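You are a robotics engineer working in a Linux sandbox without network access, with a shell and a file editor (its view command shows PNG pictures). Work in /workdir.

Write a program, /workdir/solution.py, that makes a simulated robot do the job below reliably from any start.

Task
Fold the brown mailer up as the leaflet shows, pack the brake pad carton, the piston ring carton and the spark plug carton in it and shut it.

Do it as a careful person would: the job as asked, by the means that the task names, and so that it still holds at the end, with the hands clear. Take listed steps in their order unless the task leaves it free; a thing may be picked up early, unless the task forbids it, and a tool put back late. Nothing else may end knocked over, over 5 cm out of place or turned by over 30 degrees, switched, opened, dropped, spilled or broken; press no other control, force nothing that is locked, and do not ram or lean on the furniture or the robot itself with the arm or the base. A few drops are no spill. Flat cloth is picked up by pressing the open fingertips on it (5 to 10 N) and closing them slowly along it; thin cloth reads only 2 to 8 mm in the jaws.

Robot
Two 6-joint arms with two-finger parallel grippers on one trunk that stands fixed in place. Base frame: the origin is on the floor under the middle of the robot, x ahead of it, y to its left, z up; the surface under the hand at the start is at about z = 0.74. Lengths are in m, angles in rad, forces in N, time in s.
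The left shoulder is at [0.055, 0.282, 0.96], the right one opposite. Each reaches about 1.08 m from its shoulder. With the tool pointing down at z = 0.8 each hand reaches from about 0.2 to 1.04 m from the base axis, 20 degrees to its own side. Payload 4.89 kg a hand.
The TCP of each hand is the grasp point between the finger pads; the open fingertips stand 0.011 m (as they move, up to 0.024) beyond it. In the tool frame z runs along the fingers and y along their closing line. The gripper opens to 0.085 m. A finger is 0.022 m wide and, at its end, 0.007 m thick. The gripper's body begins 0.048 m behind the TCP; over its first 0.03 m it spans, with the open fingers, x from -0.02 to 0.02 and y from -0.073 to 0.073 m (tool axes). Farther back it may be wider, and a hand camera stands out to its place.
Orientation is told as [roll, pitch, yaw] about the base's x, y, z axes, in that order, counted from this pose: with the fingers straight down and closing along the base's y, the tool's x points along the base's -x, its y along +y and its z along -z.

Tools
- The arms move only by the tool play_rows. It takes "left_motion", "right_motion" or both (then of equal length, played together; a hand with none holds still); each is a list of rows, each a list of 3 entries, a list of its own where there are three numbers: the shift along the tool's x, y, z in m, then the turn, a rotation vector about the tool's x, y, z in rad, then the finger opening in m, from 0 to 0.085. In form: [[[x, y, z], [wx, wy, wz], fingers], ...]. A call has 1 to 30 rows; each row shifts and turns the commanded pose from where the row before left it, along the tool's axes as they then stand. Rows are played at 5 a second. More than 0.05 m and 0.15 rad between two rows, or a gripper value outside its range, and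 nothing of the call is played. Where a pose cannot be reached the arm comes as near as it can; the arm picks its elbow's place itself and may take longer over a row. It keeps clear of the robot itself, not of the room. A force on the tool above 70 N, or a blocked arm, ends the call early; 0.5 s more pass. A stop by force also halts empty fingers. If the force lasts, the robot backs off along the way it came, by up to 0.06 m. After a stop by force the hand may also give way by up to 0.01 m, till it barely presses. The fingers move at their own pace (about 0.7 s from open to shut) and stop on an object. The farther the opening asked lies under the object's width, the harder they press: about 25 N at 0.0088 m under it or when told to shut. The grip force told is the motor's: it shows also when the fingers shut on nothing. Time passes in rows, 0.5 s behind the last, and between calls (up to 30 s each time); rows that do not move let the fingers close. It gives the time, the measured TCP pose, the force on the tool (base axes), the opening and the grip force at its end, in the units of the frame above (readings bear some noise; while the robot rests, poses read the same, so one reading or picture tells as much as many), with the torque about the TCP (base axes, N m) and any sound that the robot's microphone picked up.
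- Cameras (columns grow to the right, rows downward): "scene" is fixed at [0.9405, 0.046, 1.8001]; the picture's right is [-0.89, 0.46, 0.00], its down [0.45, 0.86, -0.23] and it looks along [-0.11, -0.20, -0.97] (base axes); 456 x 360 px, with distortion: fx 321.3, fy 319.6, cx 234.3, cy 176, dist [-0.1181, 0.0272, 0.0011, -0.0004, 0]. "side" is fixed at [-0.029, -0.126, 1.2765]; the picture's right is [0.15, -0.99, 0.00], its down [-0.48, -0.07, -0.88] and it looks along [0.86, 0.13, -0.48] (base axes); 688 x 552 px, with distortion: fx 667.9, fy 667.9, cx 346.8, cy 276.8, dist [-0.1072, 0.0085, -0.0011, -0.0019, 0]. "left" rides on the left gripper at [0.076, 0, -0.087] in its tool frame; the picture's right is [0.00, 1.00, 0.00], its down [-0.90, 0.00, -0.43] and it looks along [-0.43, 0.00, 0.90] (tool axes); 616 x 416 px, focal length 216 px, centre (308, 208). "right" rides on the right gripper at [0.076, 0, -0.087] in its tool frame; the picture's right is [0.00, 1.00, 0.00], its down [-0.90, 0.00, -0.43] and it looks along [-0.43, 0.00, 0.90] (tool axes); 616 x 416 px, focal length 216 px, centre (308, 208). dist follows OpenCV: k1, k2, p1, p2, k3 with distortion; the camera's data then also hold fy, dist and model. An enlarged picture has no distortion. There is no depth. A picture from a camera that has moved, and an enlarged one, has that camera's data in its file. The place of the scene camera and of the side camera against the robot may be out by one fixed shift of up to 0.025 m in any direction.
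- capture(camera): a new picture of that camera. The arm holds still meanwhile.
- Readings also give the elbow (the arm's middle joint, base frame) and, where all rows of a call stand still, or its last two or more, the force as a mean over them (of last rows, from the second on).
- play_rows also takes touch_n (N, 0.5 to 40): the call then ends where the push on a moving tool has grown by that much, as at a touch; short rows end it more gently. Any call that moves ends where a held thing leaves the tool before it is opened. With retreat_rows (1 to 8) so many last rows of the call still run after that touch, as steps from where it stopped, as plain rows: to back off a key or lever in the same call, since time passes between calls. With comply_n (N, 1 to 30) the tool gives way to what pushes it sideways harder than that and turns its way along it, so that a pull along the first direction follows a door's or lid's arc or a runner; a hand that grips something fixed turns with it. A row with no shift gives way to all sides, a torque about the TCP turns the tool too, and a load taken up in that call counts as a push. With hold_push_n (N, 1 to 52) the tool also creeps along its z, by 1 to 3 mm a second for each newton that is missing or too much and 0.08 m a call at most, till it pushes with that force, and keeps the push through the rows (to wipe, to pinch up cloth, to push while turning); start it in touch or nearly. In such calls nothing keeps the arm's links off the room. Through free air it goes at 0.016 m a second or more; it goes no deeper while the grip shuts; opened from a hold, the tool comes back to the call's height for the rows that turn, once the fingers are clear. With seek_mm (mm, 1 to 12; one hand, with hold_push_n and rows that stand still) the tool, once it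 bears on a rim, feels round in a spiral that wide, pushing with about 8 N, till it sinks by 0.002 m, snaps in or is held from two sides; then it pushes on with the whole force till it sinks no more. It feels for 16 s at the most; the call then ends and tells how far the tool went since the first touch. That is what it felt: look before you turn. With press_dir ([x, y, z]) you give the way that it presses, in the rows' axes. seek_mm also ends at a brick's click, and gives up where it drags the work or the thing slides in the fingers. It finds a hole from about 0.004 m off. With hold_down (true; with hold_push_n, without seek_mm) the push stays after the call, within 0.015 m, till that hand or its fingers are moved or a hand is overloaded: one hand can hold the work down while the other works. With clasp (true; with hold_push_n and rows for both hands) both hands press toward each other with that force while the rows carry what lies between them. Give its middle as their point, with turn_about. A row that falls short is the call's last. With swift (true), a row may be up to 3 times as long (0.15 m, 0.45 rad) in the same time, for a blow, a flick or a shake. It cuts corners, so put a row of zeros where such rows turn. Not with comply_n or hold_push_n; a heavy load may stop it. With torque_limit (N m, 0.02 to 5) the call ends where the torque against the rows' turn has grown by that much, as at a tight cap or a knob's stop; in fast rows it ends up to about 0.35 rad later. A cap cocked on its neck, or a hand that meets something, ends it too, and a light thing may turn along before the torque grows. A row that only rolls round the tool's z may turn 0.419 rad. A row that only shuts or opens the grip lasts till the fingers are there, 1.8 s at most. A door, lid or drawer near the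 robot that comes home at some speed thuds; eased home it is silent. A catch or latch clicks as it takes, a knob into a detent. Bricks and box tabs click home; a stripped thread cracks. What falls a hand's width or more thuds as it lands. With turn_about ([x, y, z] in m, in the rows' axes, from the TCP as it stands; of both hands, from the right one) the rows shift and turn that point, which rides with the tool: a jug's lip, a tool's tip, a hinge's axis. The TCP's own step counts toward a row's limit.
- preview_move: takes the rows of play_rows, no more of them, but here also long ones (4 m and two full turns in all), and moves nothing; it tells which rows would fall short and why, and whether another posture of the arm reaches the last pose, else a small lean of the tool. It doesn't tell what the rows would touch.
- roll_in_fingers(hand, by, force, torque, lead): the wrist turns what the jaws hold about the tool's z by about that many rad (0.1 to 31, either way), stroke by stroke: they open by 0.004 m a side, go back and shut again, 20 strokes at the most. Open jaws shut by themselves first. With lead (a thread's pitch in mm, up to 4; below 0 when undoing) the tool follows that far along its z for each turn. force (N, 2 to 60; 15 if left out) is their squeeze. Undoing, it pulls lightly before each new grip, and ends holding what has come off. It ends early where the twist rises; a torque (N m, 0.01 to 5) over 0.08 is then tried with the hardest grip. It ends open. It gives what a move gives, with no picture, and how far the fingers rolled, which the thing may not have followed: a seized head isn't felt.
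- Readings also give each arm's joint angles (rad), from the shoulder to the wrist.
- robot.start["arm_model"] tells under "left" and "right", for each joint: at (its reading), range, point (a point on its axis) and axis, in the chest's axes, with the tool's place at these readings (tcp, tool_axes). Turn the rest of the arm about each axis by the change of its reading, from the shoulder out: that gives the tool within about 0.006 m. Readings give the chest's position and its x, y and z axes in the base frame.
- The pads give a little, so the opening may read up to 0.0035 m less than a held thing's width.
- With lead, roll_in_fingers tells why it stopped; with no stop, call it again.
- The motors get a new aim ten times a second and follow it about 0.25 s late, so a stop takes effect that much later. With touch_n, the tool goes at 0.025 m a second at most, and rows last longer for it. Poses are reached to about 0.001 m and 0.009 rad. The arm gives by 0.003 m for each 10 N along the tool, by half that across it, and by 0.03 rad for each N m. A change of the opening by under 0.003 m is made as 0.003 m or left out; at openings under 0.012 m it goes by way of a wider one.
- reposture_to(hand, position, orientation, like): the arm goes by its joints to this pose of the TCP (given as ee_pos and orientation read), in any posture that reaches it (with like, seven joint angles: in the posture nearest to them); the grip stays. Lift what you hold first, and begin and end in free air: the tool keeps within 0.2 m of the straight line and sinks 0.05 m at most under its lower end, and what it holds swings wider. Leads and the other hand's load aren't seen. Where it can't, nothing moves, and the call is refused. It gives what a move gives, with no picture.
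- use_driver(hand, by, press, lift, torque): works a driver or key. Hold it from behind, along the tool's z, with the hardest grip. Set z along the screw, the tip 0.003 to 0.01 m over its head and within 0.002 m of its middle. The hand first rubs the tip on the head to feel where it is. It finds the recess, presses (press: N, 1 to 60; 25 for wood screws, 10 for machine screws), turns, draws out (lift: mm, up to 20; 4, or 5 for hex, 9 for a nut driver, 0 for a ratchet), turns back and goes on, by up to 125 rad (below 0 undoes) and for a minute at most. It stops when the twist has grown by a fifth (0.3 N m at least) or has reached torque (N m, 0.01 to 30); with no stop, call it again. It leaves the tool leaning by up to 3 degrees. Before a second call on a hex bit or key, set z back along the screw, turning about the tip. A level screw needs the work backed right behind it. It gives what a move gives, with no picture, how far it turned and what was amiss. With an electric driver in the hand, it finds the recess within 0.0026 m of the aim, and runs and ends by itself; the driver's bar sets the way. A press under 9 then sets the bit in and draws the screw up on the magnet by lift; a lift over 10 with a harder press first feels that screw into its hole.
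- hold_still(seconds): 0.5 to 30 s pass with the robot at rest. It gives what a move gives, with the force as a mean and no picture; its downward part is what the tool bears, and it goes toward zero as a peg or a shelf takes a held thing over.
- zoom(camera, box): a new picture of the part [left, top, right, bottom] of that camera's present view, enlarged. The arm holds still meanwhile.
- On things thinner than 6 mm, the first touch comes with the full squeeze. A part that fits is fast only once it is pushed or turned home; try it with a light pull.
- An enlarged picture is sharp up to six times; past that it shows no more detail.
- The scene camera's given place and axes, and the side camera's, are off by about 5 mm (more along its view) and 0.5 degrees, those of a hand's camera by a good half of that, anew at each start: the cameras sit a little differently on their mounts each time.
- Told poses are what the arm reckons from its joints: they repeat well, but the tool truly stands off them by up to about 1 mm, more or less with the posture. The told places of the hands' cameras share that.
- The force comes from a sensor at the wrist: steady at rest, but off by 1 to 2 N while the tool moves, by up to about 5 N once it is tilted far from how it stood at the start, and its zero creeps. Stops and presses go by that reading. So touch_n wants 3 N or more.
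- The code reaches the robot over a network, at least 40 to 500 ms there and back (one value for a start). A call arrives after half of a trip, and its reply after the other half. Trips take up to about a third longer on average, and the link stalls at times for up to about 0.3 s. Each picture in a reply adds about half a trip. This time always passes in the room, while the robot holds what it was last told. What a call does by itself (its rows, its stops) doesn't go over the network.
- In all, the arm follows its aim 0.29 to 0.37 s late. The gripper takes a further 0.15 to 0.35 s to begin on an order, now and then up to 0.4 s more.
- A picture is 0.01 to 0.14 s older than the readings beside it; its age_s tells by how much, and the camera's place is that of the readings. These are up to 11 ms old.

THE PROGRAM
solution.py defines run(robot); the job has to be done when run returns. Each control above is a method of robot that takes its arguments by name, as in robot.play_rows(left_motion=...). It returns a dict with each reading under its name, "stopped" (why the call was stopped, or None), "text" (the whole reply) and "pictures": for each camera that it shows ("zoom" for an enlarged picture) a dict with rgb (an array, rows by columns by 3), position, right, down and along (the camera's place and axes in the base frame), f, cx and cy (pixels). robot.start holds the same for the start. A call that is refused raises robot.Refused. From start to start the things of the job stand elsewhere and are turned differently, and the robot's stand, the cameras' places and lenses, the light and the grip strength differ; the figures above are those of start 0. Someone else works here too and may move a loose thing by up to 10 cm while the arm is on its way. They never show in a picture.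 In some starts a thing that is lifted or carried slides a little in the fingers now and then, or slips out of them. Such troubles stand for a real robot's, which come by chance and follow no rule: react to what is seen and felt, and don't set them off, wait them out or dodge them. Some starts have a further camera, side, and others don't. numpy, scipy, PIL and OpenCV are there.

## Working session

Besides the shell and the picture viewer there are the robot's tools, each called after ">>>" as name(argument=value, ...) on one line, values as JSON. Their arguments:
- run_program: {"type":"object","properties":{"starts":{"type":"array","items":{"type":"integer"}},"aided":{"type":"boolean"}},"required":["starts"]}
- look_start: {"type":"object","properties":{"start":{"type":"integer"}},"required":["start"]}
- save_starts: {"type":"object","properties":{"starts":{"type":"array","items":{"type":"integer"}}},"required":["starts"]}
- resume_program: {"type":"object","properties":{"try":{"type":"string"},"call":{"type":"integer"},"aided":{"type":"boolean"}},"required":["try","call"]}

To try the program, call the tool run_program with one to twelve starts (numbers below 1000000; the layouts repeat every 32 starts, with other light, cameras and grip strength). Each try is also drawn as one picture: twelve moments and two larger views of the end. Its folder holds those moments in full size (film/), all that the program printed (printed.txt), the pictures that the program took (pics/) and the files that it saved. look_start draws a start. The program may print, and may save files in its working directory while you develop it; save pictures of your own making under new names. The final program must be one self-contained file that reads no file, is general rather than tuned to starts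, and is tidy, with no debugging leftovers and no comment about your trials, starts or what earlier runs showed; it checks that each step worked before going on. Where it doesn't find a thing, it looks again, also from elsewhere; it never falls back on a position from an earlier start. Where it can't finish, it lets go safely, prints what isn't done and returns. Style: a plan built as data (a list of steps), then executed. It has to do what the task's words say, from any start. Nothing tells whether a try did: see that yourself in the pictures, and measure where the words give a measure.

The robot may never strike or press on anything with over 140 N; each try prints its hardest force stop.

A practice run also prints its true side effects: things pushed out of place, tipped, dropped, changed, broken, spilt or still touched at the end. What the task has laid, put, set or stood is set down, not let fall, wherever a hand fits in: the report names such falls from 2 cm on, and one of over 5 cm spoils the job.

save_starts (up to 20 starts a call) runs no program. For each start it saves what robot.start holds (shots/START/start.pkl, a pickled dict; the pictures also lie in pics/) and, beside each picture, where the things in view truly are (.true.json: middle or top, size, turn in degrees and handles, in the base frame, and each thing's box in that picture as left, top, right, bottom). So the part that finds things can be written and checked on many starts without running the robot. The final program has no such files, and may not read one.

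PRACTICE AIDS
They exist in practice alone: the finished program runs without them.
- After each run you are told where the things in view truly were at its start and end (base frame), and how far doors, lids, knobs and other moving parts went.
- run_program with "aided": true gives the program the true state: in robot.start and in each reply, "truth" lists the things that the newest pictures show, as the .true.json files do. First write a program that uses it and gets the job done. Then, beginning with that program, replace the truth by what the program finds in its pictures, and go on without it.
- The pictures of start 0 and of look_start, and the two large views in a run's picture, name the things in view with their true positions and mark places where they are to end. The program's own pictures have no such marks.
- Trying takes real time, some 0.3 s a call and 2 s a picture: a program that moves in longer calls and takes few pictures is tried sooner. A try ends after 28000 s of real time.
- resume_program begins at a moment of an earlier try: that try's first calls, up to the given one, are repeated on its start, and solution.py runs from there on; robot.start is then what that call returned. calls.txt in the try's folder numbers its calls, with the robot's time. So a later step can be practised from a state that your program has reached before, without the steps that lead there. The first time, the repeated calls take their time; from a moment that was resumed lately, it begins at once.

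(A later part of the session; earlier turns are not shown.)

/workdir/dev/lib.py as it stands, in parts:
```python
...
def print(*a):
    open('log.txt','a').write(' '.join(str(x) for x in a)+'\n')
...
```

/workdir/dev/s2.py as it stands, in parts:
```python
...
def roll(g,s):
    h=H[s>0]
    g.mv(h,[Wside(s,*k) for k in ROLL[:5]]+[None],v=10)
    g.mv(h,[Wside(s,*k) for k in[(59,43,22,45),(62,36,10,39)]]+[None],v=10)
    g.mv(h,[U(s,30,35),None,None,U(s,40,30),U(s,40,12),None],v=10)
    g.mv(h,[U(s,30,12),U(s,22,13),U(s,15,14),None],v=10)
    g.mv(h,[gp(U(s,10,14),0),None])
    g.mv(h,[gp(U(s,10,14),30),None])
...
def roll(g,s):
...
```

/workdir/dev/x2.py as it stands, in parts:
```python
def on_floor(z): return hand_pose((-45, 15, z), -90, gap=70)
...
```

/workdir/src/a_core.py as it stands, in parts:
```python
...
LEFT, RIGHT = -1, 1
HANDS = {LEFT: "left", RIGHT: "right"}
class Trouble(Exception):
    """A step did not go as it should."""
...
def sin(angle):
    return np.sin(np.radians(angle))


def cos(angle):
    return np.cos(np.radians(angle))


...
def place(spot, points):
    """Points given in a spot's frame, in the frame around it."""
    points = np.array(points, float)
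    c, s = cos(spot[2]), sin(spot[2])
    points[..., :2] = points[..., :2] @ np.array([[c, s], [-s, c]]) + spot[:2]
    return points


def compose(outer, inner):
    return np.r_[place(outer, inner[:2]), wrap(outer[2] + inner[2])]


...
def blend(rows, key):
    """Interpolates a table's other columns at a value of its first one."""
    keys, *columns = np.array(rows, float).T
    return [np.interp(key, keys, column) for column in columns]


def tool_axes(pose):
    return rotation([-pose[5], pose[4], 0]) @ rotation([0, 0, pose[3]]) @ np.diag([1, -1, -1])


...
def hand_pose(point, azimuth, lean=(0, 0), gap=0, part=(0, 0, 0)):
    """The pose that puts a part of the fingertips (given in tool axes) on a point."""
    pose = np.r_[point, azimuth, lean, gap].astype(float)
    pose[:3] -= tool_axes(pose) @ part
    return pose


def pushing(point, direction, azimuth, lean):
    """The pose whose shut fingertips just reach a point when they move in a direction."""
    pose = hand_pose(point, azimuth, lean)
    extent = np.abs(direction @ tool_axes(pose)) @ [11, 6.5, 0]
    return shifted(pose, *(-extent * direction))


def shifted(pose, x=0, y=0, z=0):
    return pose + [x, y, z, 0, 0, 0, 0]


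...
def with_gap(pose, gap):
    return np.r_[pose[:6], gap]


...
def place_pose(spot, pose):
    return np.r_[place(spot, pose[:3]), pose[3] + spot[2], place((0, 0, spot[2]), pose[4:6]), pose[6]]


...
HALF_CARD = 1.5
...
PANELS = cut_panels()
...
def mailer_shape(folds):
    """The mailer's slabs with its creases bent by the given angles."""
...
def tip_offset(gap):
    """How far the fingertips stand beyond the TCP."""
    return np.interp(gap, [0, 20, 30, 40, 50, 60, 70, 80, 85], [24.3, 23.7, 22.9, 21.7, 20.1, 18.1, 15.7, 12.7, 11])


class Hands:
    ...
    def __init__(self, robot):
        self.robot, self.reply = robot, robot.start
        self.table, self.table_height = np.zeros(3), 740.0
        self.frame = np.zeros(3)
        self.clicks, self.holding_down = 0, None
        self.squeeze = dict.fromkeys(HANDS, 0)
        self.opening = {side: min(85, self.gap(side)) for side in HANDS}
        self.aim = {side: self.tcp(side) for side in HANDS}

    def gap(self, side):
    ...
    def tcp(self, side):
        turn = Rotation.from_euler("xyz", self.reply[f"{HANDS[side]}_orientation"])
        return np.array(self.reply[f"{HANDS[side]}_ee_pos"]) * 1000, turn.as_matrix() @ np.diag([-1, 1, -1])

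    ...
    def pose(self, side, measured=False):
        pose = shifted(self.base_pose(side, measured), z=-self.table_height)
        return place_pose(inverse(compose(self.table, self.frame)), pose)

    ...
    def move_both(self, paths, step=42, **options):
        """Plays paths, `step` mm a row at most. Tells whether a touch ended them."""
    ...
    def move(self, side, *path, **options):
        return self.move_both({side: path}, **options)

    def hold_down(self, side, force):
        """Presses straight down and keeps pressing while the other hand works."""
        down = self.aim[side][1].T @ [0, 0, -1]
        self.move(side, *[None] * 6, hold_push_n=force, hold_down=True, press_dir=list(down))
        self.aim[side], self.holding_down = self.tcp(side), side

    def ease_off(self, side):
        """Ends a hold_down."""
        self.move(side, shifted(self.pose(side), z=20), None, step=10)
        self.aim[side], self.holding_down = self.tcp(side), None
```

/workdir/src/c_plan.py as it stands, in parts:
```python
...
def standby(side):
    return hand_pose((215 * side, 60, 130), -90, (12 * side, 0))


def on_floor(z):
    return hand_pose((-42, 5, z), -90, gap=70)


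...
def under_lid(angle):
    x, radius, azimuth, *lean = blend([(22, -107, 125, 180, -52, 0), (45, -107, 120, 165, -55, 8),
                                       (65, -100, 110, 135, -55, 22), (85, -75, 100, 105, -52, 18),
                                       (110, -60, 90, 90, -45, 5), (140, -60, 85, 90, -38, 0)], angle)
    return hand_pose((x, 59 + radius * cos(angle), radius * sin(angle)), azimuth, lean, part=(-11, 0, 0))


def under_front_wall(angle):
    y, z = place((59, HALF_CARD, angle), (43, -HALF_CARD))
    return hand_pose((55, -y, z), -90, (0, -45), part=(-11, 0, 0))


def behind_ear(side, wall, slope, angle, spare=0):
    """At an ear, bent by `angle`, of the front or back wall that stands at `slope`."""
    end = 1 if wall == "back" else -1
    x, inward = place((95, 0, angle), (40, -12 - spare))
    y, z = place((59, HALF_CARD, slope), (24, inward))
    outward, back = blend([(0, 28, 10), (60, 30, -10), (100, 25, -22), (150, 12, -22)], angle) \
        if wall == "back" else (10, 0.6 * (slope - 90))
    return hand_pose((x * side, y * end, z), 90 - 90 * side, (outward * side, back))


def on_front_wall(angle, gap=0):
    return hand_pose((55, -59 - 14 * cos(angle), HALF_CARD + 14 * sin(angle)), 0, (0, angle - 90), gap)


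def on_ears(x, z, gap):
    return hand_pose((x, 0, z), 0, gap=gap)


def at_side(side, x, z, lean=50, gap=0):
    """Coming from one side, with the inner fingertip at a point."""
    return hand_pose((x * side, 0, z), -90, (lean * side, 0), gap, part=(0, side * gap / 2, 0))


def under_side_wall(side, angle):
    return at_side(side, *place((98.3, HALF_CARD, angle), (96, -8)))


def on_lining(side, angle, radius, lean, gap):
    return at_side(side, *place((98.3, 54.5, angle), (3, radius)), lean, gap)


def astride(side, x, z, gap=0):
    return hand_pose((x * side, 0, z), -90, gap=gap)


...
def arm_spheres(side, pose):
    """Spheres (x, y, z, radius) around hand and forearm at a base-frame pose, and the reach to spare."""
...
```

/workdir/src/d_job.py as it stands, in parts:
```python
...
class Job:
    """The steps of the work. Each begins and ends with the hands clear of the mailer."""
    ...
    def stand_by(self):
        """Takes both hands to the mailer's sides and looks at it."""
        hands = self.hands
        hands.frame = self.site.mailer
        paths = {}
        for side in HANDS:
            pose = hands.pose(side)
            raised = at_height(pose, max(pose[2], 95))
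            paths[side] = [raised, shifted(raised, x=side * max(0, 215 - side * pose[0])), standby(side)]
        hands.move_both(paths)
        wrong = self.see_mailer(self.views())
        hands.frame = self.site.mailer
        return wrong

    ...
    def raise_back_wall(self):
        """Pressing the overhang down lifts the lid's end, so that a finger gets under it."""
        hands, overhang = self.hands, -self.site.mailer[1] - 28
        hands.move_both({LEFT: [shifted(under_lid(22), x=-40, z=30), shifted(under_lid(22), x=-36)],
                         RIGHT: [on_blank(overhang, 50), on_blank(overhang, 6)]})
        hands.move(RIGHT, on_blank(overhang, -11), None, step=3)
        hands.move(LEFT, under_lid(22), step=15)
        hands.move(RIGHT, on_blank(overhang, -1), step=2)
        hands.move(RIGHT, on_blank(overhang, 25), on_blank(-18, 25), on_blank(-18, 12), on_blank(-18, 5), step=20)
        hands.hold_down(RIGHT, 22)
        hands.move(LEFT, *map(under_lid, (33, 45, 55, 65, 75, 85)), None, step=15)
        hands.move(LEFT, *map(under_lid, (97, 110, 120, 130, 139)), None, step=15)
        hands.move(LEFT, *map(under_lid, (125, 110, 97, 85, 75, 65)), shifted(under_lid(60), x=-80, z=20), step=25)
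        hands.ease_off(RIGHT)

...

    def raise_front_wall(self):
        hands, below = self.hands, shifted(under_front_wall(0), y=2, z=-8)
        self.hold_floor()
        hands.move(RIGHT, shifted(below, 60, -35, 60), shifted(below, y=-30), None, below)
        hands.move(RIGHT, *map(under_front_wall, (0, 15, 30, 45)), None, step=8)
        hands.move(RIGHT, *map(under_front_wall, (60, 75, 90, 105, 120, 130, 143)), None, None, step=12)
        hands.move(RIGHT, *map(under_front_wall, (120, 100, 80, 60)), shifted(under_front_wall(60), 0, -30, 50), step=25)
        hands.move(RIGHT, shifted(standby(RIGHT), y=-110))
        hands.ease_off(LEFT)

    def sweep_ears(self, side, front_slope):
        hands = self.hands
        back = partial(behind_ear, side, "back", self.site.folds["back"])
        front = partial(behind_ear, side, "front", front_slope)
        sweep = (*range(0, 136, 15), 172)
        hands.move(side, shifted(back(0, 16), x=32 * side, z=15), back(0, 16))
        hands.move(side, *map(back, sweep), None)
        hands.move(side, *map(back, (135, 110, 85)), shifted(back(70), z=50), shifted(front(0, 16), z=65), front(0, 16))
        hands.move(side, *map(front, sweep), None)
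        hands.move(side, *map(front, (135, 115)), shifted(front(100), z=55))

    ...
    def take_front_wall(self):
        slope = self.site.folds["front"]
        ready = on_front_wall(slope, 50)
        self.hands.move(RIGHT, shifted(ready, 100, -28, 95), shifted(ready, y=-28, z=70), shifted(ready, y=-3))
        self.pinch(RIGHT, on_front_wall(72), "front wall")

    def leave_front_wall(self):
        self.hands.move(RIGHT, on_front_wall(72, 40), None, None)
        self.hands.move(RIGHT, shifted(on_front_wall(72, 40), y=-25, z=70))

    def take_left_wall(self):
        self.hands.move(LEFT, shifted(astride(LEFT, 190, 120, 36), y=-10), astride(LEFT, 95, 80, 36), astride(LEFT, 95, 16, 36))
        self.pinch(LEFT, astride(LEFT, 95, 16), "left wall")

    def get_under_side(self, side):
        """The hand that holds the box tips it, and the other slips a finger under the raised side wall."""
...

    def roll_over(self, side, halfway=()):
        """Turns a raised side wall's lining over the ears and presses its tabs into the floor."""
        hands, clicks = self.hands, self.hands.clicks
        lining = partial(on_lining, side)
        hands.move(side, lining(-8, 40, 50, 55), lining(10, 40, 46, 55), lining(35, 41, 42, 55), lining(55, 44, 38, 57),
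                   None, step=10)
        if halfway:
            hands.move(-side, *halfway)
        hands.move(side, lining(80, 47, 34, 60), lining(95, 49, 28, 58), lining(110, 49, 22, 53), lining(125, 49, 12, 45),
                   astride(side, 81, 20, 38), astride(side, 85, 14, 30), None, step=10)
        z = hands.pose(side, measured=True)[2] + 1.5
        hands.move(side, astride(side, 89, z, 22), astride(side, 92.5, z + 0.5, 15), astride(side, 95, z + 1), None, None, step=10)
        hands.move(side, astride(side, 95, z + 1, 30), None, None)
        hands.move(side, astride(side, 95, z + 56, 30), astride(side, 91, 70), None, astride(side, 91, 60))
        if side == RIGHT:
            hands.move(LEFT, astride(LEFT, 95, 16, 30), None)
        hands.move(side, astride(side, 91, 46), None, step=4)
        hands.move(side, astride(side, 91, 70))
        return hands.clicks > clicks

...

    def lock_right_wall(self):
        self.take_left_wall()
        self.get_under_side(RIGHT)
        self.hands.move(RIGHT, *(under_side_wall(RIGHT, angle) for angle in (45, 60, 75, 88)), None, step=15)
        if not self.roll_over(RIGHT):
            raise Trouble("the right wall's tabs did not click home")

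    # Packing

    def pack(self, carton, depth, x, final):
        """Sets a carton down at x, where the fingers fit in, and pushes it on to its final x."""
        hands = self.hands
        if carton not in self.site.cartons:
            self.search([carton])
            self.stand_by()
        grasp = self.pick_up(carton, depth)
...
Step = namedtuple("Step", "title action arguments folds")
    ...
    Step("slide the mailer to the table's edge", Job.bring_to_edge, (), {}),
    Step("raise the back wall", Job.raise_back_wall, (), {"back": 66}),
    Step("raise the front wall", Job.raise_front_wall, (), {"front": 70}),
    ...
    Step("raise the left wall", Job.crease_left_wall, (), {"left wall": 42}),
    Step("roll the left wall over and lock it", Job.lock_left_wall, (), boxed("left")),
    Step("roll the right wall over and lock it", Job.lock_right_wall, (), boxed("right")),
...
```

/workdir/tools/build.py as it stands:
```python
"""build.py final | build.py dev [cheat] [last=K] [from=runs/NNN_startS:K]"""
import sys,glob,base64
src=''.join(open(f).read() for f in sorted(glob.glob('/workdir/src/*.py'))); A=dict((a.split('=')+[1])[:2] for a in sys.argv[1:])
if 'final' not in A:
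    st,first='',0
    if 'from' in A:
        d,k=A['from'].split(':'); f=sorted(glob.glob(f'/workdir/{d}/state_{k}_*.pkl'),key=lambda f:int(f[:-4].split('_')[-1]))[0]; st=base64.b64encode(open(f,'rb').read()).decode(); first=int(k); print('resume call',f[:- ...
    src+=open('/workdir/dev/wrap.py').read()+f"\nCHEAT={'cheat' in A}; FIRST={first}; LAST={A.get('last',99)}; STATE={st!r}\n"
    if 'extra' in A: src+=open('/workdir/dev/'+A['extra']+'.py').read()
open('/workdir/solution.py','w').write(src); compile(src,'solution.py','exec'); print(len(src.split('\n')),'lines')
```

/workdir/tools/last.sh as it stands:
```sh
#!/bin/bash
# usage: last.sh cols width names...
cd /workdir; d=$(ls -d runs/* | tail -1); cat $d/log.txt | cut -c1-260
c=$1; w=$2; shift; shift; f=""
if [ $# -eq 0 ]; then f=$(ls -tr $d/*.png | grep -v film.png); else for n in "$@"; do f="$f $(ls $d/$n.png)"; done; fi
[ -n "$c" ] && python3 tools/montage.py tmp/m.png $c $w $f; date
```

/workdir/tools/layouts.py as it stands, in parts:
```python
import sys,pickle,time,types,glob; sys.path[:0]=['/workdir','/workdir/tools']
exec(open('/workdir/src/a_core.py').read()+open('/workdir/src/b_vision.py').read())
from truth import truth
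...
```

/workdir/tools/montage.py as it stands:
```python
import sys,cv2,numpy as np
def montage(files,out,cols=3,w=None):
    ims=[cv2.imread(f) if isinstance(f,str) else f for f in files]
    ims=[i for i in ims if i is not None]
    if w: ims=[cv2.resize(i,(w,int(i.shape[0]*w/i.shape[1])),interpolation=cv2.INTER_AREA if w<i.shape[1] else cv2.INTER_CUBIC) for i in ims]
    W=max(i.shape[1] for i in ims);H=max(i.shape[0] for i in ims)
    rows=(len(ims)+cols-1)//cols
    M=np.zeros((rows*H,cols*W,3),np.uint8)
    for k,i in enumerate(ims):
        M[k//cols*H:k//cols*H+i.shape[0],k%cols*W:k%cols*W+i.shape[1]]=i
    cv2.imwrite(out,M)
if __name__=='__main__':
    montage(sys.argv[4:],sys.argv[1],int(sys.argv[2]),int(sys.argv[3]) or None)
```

View /workdir/tmp/m.png

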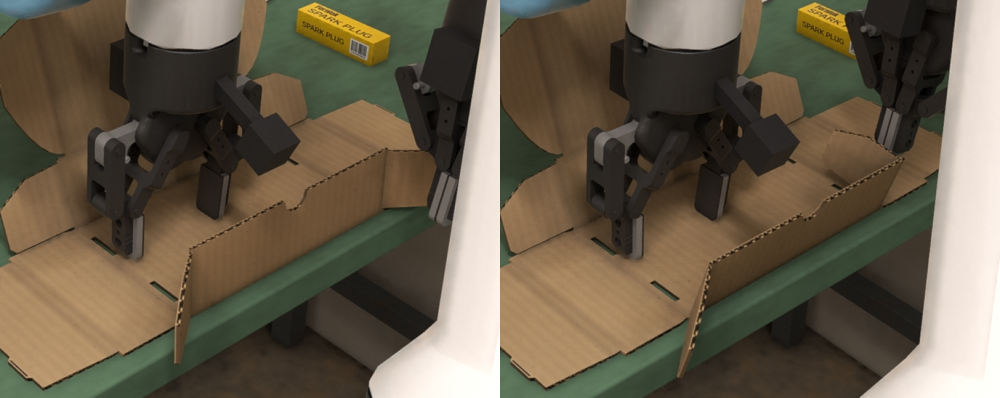

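```bash
cd /workdir
cat > tools/col.py <<'EOF'
import sys,glob,numpy as np
exec(''.join(open(f).read() for f in sorted(glob.glob('/workdir/src/*.py'))))
np.set_printoptions(precision=0,suppress=True,linewidth=200)
def boxes(gap):
    h=gap/2; o=tip_offset(gap)-24.3
    B={}
    for w in(-1,1):
        s=lambda a,b:sorted((w*a,w*b))
        B[f'pad{w}']=([-11,11],s(h,h+6.5),[-37,0]); B[f'back{w}']=([-7,7],s(h+6,h+12.5),[-42,-6]); B[f'knuckle{w}']=([-14,14],s(h+7,h+31),[-55,-43]); B[f'link{w}']=([-14,14],s(20,46+h*.6),[-75,-62])
    B['coupler']=([-20,20],[-61,61],[-100-o,-80-o]); B['palm']=([-30,30],[-35,35],[-124-o,-85-o]); B['body']=([-36,36],[-36,36],[-230-o,-124-o]); B['cam']=([63,96],[-20,20],[-138-o,-106-o]); B['box']=([-53,-33],[-15,15],[-150-o,-110-o])
    return B
def cloud(folds):
    out={}
    for n,sl in zip(PANELS,mailer_shape(folds)):
        m=sl.mean(0); c=m.mean(0); e=np.linspace(m,np.roll(m,1,axis=0),30).reshape(-1,3)
        out[n]=np.concatenate([c+(e-c)*k for k in np.linspace(.05,1,16)])
    return out
def clear(pose,folds,lim=8,skip=()):
    A=tool_axes(pose); r=[]
    for n,P in cloud(folds).items():
        q=(P-pose[:3])@A; best=(99,'')
        for bn,b in boxes(pose[6]).items():
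            if (n,bn[:3]) in skip: continue
            b=np.array(b,float); d=np.maximum(b[:,0]-q,q-b[:,1]); dist=np.where((d<0).all(1),d.max(1),np.linalg.norm(np.maximum(d,0),axis=1)).min()-1.5
            best=min(best,(dist,bn))
        if best[0]<lim: r.append(f'{n}/{best[1]}:{best[0]:.0f}')
    return ' '.join(r)
def arms(pl,pr,table=(0,0,-45),work=(580,273,0)):
    f=compose(table,work); l,r=(arm_spheres(s,shifted(place_pose(f,p),z=740)) for s,p in((LEFT,pl),(RIGHT,pr)))
    return round((cdist(l[0][:,:3],r[0][:,:3])-l[0][:,3:]-r[0][:,3]).min()),round(l[1]),round(r[1])
EOF
cat > tmp/c1.py <<'EOF'
exec(open('/workdir/tools/col.py').read())
def under_lid(angle):
    x, radius, azimuth, *lean = blend([(22, -107, 125, 180, -52, 0), (45, -107, 120, 165, -55, 8),
                                       (65, -100, 110, 135, -55, 22), (85, -75, 100, 105, -52, 18),
                                       (110, -60, 90, 90, -45, 5), (125,-35,70,90,-32,5),(140, 0, 46, 90, -15, 10),(160,0,46,90,-10,5)], angle)
    return hand_pose((x, 59 + radius * cos(angle), radius * sin(angle)), azimuth, lean, part=(-11, 0, 0))
hold=hand_pose((172,0,3),0,(15,0),70)
for a in (22,33,45,55,65,75,85,97,110,125,140,150,158):
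    e=min(0,-(a-135)*3); f={'back':a,'left back ear':e,'right back ear':e}
    print(a,clear(under_lid(a),f),'| R',clear(hold,f,15),arms(under_lid(a),hold))
def behind_ear(side, wall, slope, angle, spare=0):
    end = 1 if wall == "back" else -1
    x, inward = place((95, 0, angle), (40, -12 - spare))
    y, z = place((59, HALF_CARD, slope), (24, inward))
    outward, back = blend([(-55, 32, 28), (0, 32, 10), (60, 35, -15), (100, 25, -30), (150, 12, -32)], angle) \
        if wall == "back" else (10, 0.6 * (slope - 90))
    return hand_pose((x * side, y * end, z), 90 - 90 * side, (outward * side, back))
for a,sp in [(-50,12)]+[(a,0) for a in (*range(-45,136,15),172)]:
    print(a,behind_ear(1,'back',82,a,sp)[:3],[clear(behind_ear(1,'back',82,a,sp),{'back':B,'lid':3,'front':70,'right back ear':a}) for B in (91,79)],arms(hand_pose((-42,-3,3),-90,(0,-8),70),behind_ear(1,'back',82,a,sp))[0],arms(behind_ear(-1,'back',82,a,sp),on_front_wall(72))[0])
for p in (on_floor(3),hand_pose((-42,5,3),-90,(0,-8),70),on_floor(85)): print(clear(p,{'back':92,'lid':4,'front':136},20))
print(arms(astride(LEFT,81,20,38),on_front_wall(88)),arms(on_lining(LEFT,125,49,12,45),on_front_wall(88)),arms(astride(LEFT,81,20,38),on_ears(94,43,28)))
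EOF
python3 tmp/c1.py
```

```text
22 left wing/back-1:-5 | R right wall/pad-1:9 right rim/pad-1:4 right lining/pad-1:-2 (302, 258, 93)
33 left wing/pad-1:-5 | R right wall/pad-1:9 right rim/pad-1:4 right lining/pad-1:-2 (298, 260, 93)
45 left wing/back-1:-5 | R right wall/pad-1:9 right rim/pad-1:4 right lining/pad-1:-2 (295, 261, 93)
55 left wing/back-1:-5 | R right wall/pad-1:9 right rim/pad-1:4 right lining/pad-1:-2 (284, 270, 93)
65 left wing/pad-1:-4 | R right wall/pad-1:9 right rim/pad-1:4 right lining/pad-1:-2 (271, 278, 93)
75 lid/pad1:-1 left wing/knuckle-1:-3 | R right wall/pad-1:9 right rim/pad-1:4 right lining/pad-1:-2 (251, 285, 93)
85 lid/pad-1:-2 left wing/knuckle-1:-3 | R right wall/pad-1:9 right rim/pad-1:4 right lining/pad-1:-2 (232, 277, 93)
97 lid/pad-1:-2 left wing/knuckle-1:-2 | R right wall/pad-1:9 right rim/pad-1:4 right lining/pad-1:-2 (219, 255, 93)
110 lid/pad-1:-2 left wing/knuckle-1:0 | R right wall/pad-1:9 right rim/pad-1:4 right lining/pad-1:-2 right wing/box:15 (208, 233, 93)
125 back/pad-1:7 lid/pad-1:-3 | R right back ear/pad-1:14 right wall/pad-1:9 right rim/pad-1:4 right lining/pad-1:-2 (174, 232, 93)
140 back/pad-1:-2 lid/pad1:5 | R right wall/pad-1:9 right rim/pad-1:4 right lining/pad-1:-2 (116, 159, 93)
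150 back/pad-1:-3 lid/pad1:5 | R right wall/pad-1:9 right rim/pad-1:4 right lining/pad-1:-2 (110, 148, 93)
158 back/pad-1:-3 lid/pad1:5 | R right wall/pad-1:9 right rim/pad-1:4 right lining/pad-1:-2 (107, 140, 93)
-50 [102. 108.  19.] ['', 'right back ear/back1:4'] 100 208
-45 [115.  99.  20.] ['right back ear/back1:-2', 'right back ear/back1:-5'] 117 210
-30 [124.  92.  21.] ['right back ear/back1:-1', 'right back ear/back1:-5'] 131 212
-15 [131.  84.  22.] ['right back ear/back1:1', 'right back ear/back1:-5'] 131 212
0 [135.  74.  24.] ['right back ear/back1:3', 'right back ear/back1:-3'] 128 209
15 [137.  64.  25.] ['right back ear/back1:2', 'right back ear/back1:-4'] 124 200
30 [136.  53.  27.] ['right back ear/back1:2', 'right back ear/back1:-3'] 118 189
45 [132.  43.  28.] ['right back ear/back1:2', 'right back ear/pad1:-2'] 110 177
60 [125.  34.  29.] ['right back ear/pad1:1', 'right back ear/pad1:-2'] 100 166
75 [117.  27.  30.] ['right back ear/pad1:0', 'right back ear/pad1:-1'] 90 146
90 [107.  23.  31.] ['right back ear/pad1:0', 'right back ear/pad1:0'] 78 122
105 [96. 21. 31.] ['right back ear/pad-1:-1', 'right back ear/pad-1:1'] 67 100
120 [85. 22. 31.] ['right back ear/pad-1:-2', 'right back ear/pad-1:1'] 57 83
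135 [75. 26. 30.] ['right back ear/pad-1:-2', 'right back ear/pad-1:2'] 48 68
172 [57. 45. 28.] ['back/back-1:4 lid/coupler:-3 right back ear/back-1:-1 right wing/coupler:-3', 'right back ear/pad-1:7'] 27 54
floor/pad-1:0 front/knuckle1:12 lid/box:-11 tuck/body:-2 left front ear/knuckle1:13 left wall/back1:10 left wing/body:9
floor/pad1:-1 front/knuckle1:6 lid/box:6 tuck/box:18 left front ear/knuckle1:7 left wall/back1:9
lid/palm:9 tuck/box:-6 left wing/palm:13
(50, 169, 114) (58, 222, 114) (45, 169, 121)
```

```bash
cd /workdir && python3 - <<'EOF'
import re
def sub(f,a,b):
    s=open(f).read(); assert s.count(a)==1,(a,s.count(a)); open(f,'w').write(s.replace(a,b))
def between(f,a,z,b):
    s=open(f).read(); i=s.index(a); j=s.index(z,i); open(f,'w').write(s[:i]+b+s[j:])
open('tools/ed.py','w').write('''A,B,C,D=('/workdir/src/'+n+'.py' for n in('a_core','b_vision','c_plan','d_job'))
def sub(f,a,b):
    s=open(f).read(); assert s.count(a)==1,(a,s.count(a)); open(f,'w').write(s.replace(a,b))
def between(f,a,z,b):
    s=open(f).read(); i=s.index(a); j=s.index(z,i); open(f,'w').write(s[:i]+b+s[j:])
''')
A,B,C,D=('src/'+n+'.py' for n in('a_core','b_vision','c_plan','d_job'))
sub(C,'''    return hand_pose((-42, 5, z), -90, gap=70)
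''','''    return hand_pose((-52, 12, z), -90, (0, -12), 64, part=(11, 0, 0))


def on_right_lining(z):
    return hand_pose((180, 0, z), 0, (15, 0), 70, part=(11, 0, 0))
''')
sub(C,'''(110, -60, 90, 90, -45, 5), (140, -60, 85, 90, -38, 0)], angle)
    return hand_pose((x, 59 + radius * cos(angle), radius * sin(angle)), azimuth, lean, part=(-11, 0, 0))
''','''(110, -60, 90, 90, -45, 5), (125, -35, 70, 90, -32, 5),
                                       (140, 0, 46, 90, -15, 10), (160, 0, 46, 90, -10, 5)], angle)
    return hand_pose((x, 59 + radius * cos(angle), radius * sin(angle)), azimuth, lean, part=(-11, 0, 0))


def against_lid(angle, way):
    """The left fingertips on the raised lid, to tip it toward the front (way 1) or the back (way -1)."""
    y, z = place((59, HALF_CARD, angle), (110, -way * HALF_CARD))
    return pushing((-65, y, z), np.array([0, -way, 0]), 180, (-20, 45 * way))
''')
sub(C,'blend([(0, 28, 10), (60, 30, -10), (100, 25, -22), (150, 12, -22)], angle)','blend([(-50, 32, 28), (0, 32, 10), (60, 35, -15), (100, 25, -28), (150, 16, -30)], angle)')
between(C,'def on_ears','def at_side','')
between(D,'''        hands.move(LEFT, *map(under_lid, (97, 110, 120, 130, 139))''','    def raise_front_wall','''        hands.move(LEFT, *map(under_lid, (97, 110, 125)), None, step=15)
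        hands.move(LEFT, *map(under_lid, (110, 97, 85, 75, 65, 55)), shifted(under_lid(50), x=-80, z=20), step=25)
        hands.ease_off(RIGHT)

    def crease_back_wall(self):
        """Folded almost flat onto the floor, the wall springs back no farther than upright."""
        hands = self.hands
        hands.move_both({LEFT: [shifted(under_lid(45), x=-70, z=10), under_lid(45)],
                         RIGHT: [on_right_lining(50), on_right_lining(6)]})
        hands.hold_down(RIGHT, 25)
        hands.move(LEFT, *map(under_lid, (55, 65, 75, 85, 97, 110, 125, 140)), None, step=20)
        hands.move(LEFT, *map(under_lid, (150, 160, 167)), None, None, step=6)
        hands.move(LEFT, *map(under_lid, (140, 125, 110, 97, 85, 75)), shifted(under_lid(70), x=-80, z=20), step=25)
        hands.ease_off(RIGHT)

    def hold_floor(self):
        self.hands.move(LEFT, shifted(on_floor(115), -140, -25), shifted(on_floor(85), y=-10), on_floor(6))
        self.hands.hold_down(LEFT, 25)

''')
between(D,'''        back = partial(behind_ear, side, "back", self.site.folds["back"])''','''        hands.move(side, *map(front, (135, 115))''','''        back, front = partial(behind_ear, side, "back", 81), partial(behind_ear, side, "front", front_slope)
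        hands.move(side, shifted(back(-50, 12), 75 * side, 15, 30), back(-50, 12))
        hands.move(side, *map(back, (*range(-45, 136, 15), 172)), None)
        hands.move(side, *map(back, (135, 110, 85)), shifted(back(70), z=50), shifted(front(0, 16), z=65), front(0, 16))
        hands.move(side, *map(front, (*range(0, 136, 15), 172)), None)
''')
between(D,'    def roll_over','    # Packing','''    def lock_wall(self, side):
        """Raises a side wall, turns its lining over the ears and presses its tabs into the floor."""
        hands, clicks = self.hands, self.hands.clicks
        lining = partial(on_lining, side)
        hands.move(side, *(under_side_wall(side, angle) for angle in (45, 60, 75, 88)), None, step=15)
        hands.move(side, lining(-8, 40, 50, 55), lining(10, 40, 46, 55), lining(35, 41, 42, 55), lining(55, 44, 38, 57),
                   None, step=10)
        hands.move(side, lining(80, 47, 34, 60), lining(95, 49, 28, 58), lining(110, 49, 22, 53), lining(125, 49, 12, 45),
                   astride(side, 81, 20, 38), astride(side, 85, 12, 30), None, step=10)
        hands.move(side, astride(side, 89, 10, 22), astride(side, 92.5, 10, 15), astride(side, 95, 11), None, None, step=10)
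        hands.move(side, astride(side, 95, 11, 30), None, None)
        hands.move(side, astride(side, 95, 72, 30), None)
        hands.move(side, astride(side, 91, 70), None, None, astride(side, 91, 60))
        if side == RIGHT:
            hands.move(LEFT, astride(LEFT, 95, 16, 30), None)
        hands.move(side, astride(side, 91, 46), None, step=4)
        hands.move(side, astride(side, 91, 70))
        if hands.clicks == clicks:
            raise Trouble(f"the {HANDS[side]} wall's tabs did not click home")

    def lock_left_wall(self):
        """The lining only fits while the front and back walls stand all but upright."""
        hands = self.hands
        self.take_front_wall()
        way = np.sign(88 - self.site.folds["back"])
        ready = against_lid(self.site.folds["back"] - 10 * way, way)
        hands.move(LEFT, shifted(ready, x=-130), ready, None)
        hands.settle(LEFT)
        hands.move(LEFT, against_lid(88, way), None, None, step=6)
        hands.move(LEFT, ready, shifted(ready, x=-150), standby(LEFT))
        self.get_under_side(LEFT)
        hands.move(RIGHT, on_front_wall(88))
        self.lock_wall(LEFT)
        self.leave_front_wall()

    def lock_right_wall(self):
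        self.take_left_wall()
        self.get_under_side(RIGHT)
        self.lock_wall(RIGHT)

''')
between(D,'    def leave_front_wall','    def take_left_wall','''    def leave_front_wall(self):
        pose = with_gap(self.hands.pose(RIGHT), 40)
        self.hands.move(RIGHT, pose, None, None)
        self.hands.move(RIGHT, shifted(pose, *-75 * tool_axes(pose)[:, 2]))

''')
between(D,'    Step("raise the back wall"','    Step("roll the left wall','''    Step("raise the back wall", Job.raise_back_wall, (), {"back": 60}),
    Step("crease the back wall", Job.crease_back_wall, (), {"back": 90, "left back ear": -35, "right back ear": -35}),
    Step("raise the front wall", Job.raise_front_wall, (), {"front": 70}),
    Step("fold in the right ears", Job.fold_right_ears, (), {"back": 82, "front": 60, "right front ear": 85, "right back ear": 85}),
    Step("fold in the left ears", Job.fold_left_ears, (), {"front": 70, "left front ear": 85, "left back ear": 85}),
''')
sub(D,'''        hands.move_both(paths)
        wrong =''','''        hands.move_both(paths)
        hands.settle(*HANDS)
        wrong =''')
sub(D,'standby(side)]\n','standby(side), None]\n')
sub(A,'''    def hold_down(self''','''    def settle(self, *sides):
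        """Counts further moves from where the hands are. In free air this takes out the arms' sag."""
        self.aim.update({side: self.tcp(side) for side in sides})

    def hold_down(self''')
sub(A,'''                self.aim = {side: self.tcp(side) for side in HANDS}
            if "out''','''                self.settle(*HANDS)
            if "out''')
EOF
cat > tmp/c1.py <<'EOF'
exec(open('/workdir/tools/col.py').read())
f={'back':88,'front':72,**{f'{a} {b} ear':85 for a in('left','right') for b in('front','back')}}
for w in(1,-1): print(clear(against_lid(88,w),f,20),arms(against_lid(88,w),on_front_wall(72)))
print(arms(on_floor(3),behind_ear(1,'back',81,172)),arms(on_floor(3),behind_ear(1,'front',65,172)),arms(on_floor(3),under_front_wall(140)))
for p in (on_floor(3),shifted(on_floor(85), y=-10),shifted(on_floor(115), -140, -25)): print(clear(p,{'back':94,'lid':2,'front':136,'left wing':10},20))
EOF
python3 tmp/c1.py; python3 tools/build.py dev cheat from=runs/044_start4:2 last=8
```

```text
lid/pad-1:0 tuck/knuckle-1:14 left wing/pad-1:9 (142, 213, 98)
lid/pad1:0 tuck/knuckle1:17 left wing/pad1:9 (64, 208, 98)
(43, 139, 100) (54, 139, 91) (27, 139, 159)
floor/pad1:0 front/knuckle1:19 lid/box:-6 tuck/box:11 left wall/pad1:7 left wing/body:12
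lid/palm:16 tuck/box:-4 left wing/palm:18

resume call 35
1410 lines
```

```bash
cd /workdir && sed -i 's/shifted(on_floor(85), y=-10)/shifted(on_floor(85), y=-20)/' src/d_job.py && python3 tools/build.py dev cheat from=runs/044_start4:2 last=8
```

```text
resume call 35
1410 lines
```

>>> resume_program(try="044_start4", call=35, aided=true)

```text
start 4: the program ran to its end; ended at 166 s after 38 calls; force stops 0; side effects: mailer is still touched; picture: runs/048_start4/film.png
truly, at the start (base frame, m): brown mailer middle [0.633, -0.188, 0.741], turned -47.0 degrees; brake pad carton middle [0.471, 0.099, 0.751], turned 166.0 degrees; brown mailer inside top [0.636, -0.185, 0.743], turned -47.0 degrees; piston ring carton middle [0.753, 0.129, 0.749], turned 156.0 degrees; spark plug carton middle [0.861, -0.26, 0.752], turned -55.0 degrees; brown mailer left back ear middle [0.611, -0.043, 0.741], turned to 0.0 degrees (shut 90.0, open 0.0); brown mailer left inner wall middle [0.507, -0.054, 0.741], turned to 0.0 degrees (shut 90.0, open 0.0); brown mailer left lid wing middle [0.684, 0.007, 0.741], turned to 0.0 degrees (shut 90.0, open 0.0); brown mailer front wall middle [0.571, -0.247, 0.741], turned to 0.0 degrees (shut 90.0, open 0.0); brown mailer left wall top middle [0.527, -0.076, 0.741], turned to 0.0 degrees (shut 90.0, open 0.0); brown mailer left outer wall middle [0.547, -0.097, 0.741], turned to -0.0 degrees (shut 90.0, open 0.0); brown mailer right front ear middle [0.655, -0.334, 0.741], turned to -0.0 degrees (shut 90.0, open 0.0); brown mailer left front ear middle [0.489, -0.158, 0.741], turned to -0.0 degrees (shut 90.0, open 0.0); brown mailer right outer wall middle [0.719, -0.279, 0.741], turned to -0.0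 degrees (shut 90.0, open 0.0); brown mailer right wall top middle [0.74, -0.301, 0.741], turned to 0.0 degrees (shut 90.0, open 0.0); brown mailer lid middle [0.756, -0.072, 0.741], turned to -0.0 degrees (shut 90.0, open 0.0)
truly, at the end (base frame, m): brown mailer middle [0.603, -0.218, 0.741], turned -45.0 degrees; brake pad carton middle [0.471, 0.099, 0.751], turned 166.0 degrees; brown mailer inside top [0.606, -0.215, 0.743], turned -45.0 degrees; piston ring carton middle [0.753, 0.129, 0.749], turned 156.0 degrees; spark plug carton middle [0.892, -0.32, 0.752], turned -135.0 degrees; brown mailer back wall middle [0.649, -0.173, 0.768], turned to 78.8 degrees (shut 90.0, open 0.0); brown mailer left outer wall middle [0.515, -0.13, 0.742], turned to 0.1 degrees (shut 90.0, open 0.0); brown mailer left back ear middle [0.566, -0.085, 0.765], turned to -9.6 degrees (shut 90.0, open 0.0); brown mailer right lid wing middle [0.735, -0.237, 0.852], turned to 0.0 degrees (shut 90.0, open 0.0); brown mailer front wall middle [0.555, -0.266, 0.766], turned to 69.9 degrees (shut 90.0, open 0.0); brown mailer left wall top middle [0.494, -0.108, 0.742], turned to -0.0 degrees (shut 90.0, open 0.0); brown mailer left front ear middle [0.47, -0.181, 0.765], turned to -0.9 degrees (shut 90.0, open 0.0); brown mailer right back ear middle [0.737, -0.255, 0.765], turned to -9.6 degrees (shut 90.0, open 0.0); brown mailer lid middle [0.66, -0.162, 0.85], turned to 0.7 degrees (shut 90.0, open 0.0); brown mailer left lid wing middle [0.583, -0.089, 0.852], turned to 9.4 degrees (shut 90.0, open 0.0); brown mailer left inner wall middle [0.473, -0.088, 0.742], turned to -0.0 degrees (shut 90.0, open 0.0)
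truly, parts that move: brown mailer left back ear turns from 90 (shut) to 0 (open) degrees: 0 at the start, -21.9 to 0 on the way, -9.6 at the end; brown mailer left inner wall turns from 90 (shut) to 0 (open) degrees: 0 at the start, 0 to 0 on the way, -0 at the end; brown mailer left lid wing turns from 90 (shut) to 0 (open) degrees: 0 at the start, 0 to 22 on the way, 9.4 at the end; brown mailer front wall turns from 90 (shut) to 0 (open) degrees: 0 at the start, -2.9 to 134.3 on the way, 69.9 at the end; brown mailer left wall top turns from 90 (shut) to 0 (open) degrees: 0 at the start, 0 to 0 on the way, -0 at the end; brown mailer left outer wall turns from 90 (shut) to 0 (open) degrees: -0 at the start, -0.1 to 0.1 on the way, 0.1 at the end; brown mailer right front ear turns from 90 (shut) to 0 (open) degrees: -0 at the start, -0.9 to 1.5 on the way, -0.9 at the end; brown mailer left front ear turns from 90 (shut) to 0 (open) degrees: -0 at the start, -0.9 to 0.1 on the way, -0.9 at the end
```

```bash
cd /workdir && tools/last.sh
```

```text
#36 raise_back_wall L -150,176,39.4 F-1,1,3 g0.0 R -1,-95,13.9 F1,-3,1 g85.1 | 
#37 raise_back_wall R -1,-95,-2.5 F1,-3,4 g85.1 | F=-3 @-1,-6,1z30 tilt21
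#38 raise_back_wall L -114,176,39.1 F-1,1,2 g0.0 | 
#39 raise_back_wall R -1,-95,6.4 F2,-3,1 g85.1 | @-0,-4,1z22 tilt14
#40 raise_back_wall R 0,-11,17.7 F3,-5,9 g85.1 ERR0,1,3 | F=2 B=10 Lid=5 LW=11 @1,-4,-0z9 tilt6
#41 hold_down R -0,-11,11.8 F5,-1,19 g85.7 ERR-0,1,-3 | B=15 Lid=8 LW=22 @1,-4,-0
#42 raise_back_wall L -76,79,96.2 F-3,2,3 g0.0 | B=81 LW=10
#43 raise_back_wall L -36,31,58.2 F-2,2,4 g0.0 | B=123 Lid=4
#44 raise_back_wall L -191,138,102.2 F-1,1,3 g0.0 | B=58 Lid=1
#45 ease_off R -0,-11,24.4 F2,-5,2 g85.1 ERR-0,-0,-7 | 
#46 stand_by L -215,60,131.1 F-0,0,0 g0.0 R 216,59,129.5 F0,-1,1 g0.0 | 
  see#48 err 1.0,-0.6,-0.4 -> 0
== 2 raise the back wall #35-48 t101 B=58 LW=10 @-1,1,0
#49 crease_back_wall L -114,146,75.7 F-2,0,3 g0.0 R 169,0,9.3 F-1,-1,1 g70.0 | 
#50 hold_down R 169,1,5.5 F-6,-2,25 g72.8/9N ERR-0,1,-4 | 
#51 crease_back_wall L -1,36,31.0 F-5,3,9 g0.0 ERR-1,2,3 | B=138 LBE=-4 RBE=-4
#52 crease_back_wall L -1,31,25.8 F-8,12,31 g0.0 ERR-1,6,16 | B=148 LBE=-22 RBE=-22
#53 crease_back_wall L -177,103,112.5 F-1,0,3 g0.0 | LBE=-10 RBE=-10
#54 ease_off R 169,-0,14.7 F-0,-1,0 g70.0 ERR0,-1,-10 |  >> LEFT-TOOL row 3 (right 
#55 ease_off L -177,102,113.2 F-2,0,2 g0.0 R 169,1,24.4 F-0,-1,1 g70.0 | 
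#56 stand_by L -215,60,129.9 F-0,-0,1 g0.0 R 215,60,129.8 F-0,-1,1 g0.0 | 
  see#58 err 1.3,-0.4,-0.1 -> 1296 B=81(148)
== 3 crease the back wall #48-58 t130 B=148 LBE=-10 RBE=-10 LW=10 @-1,0,0
#59 hold_floor L -52,22,8.8 F0,-0,1 g64.1 | B=79
#60 hold_down L -51,22,5.1 F-5,1,24 g66.9/10N ERR1,-1,-4 | 
#61 raise_front_wall R 54,-108,-14.7 F3,-9,1 g0.0 | 
#62 raise_front_wall R 54,-99,24.6 F1,-6,-3 g0.0 | F=44 @0,2,1
#63 raise_front_wall R 55,-34,25.2 F1,-7,4 g0.0 ERR-0,-1,4 | F=134
#64 raise_front_wall R 53,-119,81.5 F2,-5,1 g0.0 | F=70
#65 raise_front_wall R 215,-50,130.9 F-1,-1,1 g0.0 | 
#66 ease_off L -53,22,11.8 F0,-0,1 g63.6 ERR-1,0,-12 |  >> LEFT-TOOL row 3 (left h
#67 ease_off L -51,22,24.3 F-0,-0,0 g63.6 R 215,-50,130.5 F-1,-1,1 g0.0 | 
#68 stand_by L -215,59,131.0 F-0,0,1 g0.0 R 215,61,129.5 F0,-0,1 g0.0 | 
  see#70 err 0.6,0.1,-0.1 -> 1132
== 4 raise the front wall #58-70 t157 F=70 B=79 LBE=-10 RBE=-10 LW=10 @-1,-0,0
#71 hold_floor L -51,22,8.9 F-0,0,1 g64.4 | 
#72 hold_down L -51,22,4.8 F-5,0,26 g66.9/10N ERR1,-0,-4 | 
#73 sweep_ears R 189,100,75.0 F-1,-0,2 g0.0 ERR84,-11,60 |  >> right hand out of reach, approached as far as the arm can: row 9 (row 9: the arm would meet the other arm; sho
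!! Trouble a pose is out of reach 
== 5 fold in the right ears #70-73 t166 F=70 B=79 LBE=-10 RBE=-10 LW=9 @-1,-0,0
!! END Trouble a pose is out of reach 
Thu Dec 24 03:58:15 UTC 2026
```

```bash
cd /workdir && tail -n 3 runs/048_start4/calls.txt | cut -c1-600; ls runs/048_start4 runs/048_start4/film | head -50; python3 - <<'EOF'
import pickle
d=pickle.load(open('/workdir/runs/048_start4/state_5_70.pkl','rb'))
print(d['T']['back wall']); print(d['T']['front wall'])
EOF
```

```text
71 160.5 s play_rows
72 162.8 s play_rows
73 165.6 s play_rows
runs/048_start4:
calls.txt
film
film.png
log.txt
look_048.pkl
look_058.pkl
look_070.pkl
pics
printed.txt
solution.py
state_2_35.pkl
state_3_48.pkl
state_4_58.pkl
state_5_70.pkl

runs/048_start4/film:
00_0s.png
01_14s.png
02_25s.png
03_44s.png
04_58s.png
05_74s.png
06_87s.png
07_101s.png
08_114s.png
09_137s.png
10_157s.png
11_166s.png
{'name': 'brown mailer back wall', 'centre': [0.649, -0.173, 0.768], 'moves': 'turns', 'axis': [0.71, -0.71, 0.0], 'pivot': [0.645, -0.176, 0.741], 'now': 78.8, 'shut_open': [90.0, 0.0]}
{'name': 'brown mailer front wall', 'centre': [0.555, -0.266, 0.766], 'moves': 'turns', 'axis': [-0.71, 0.71, 0.0], 'pivot': [0.561, -0.26, 0.741], 'now': 69.9, 'shut_open': [90.0, 0.0]}
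```

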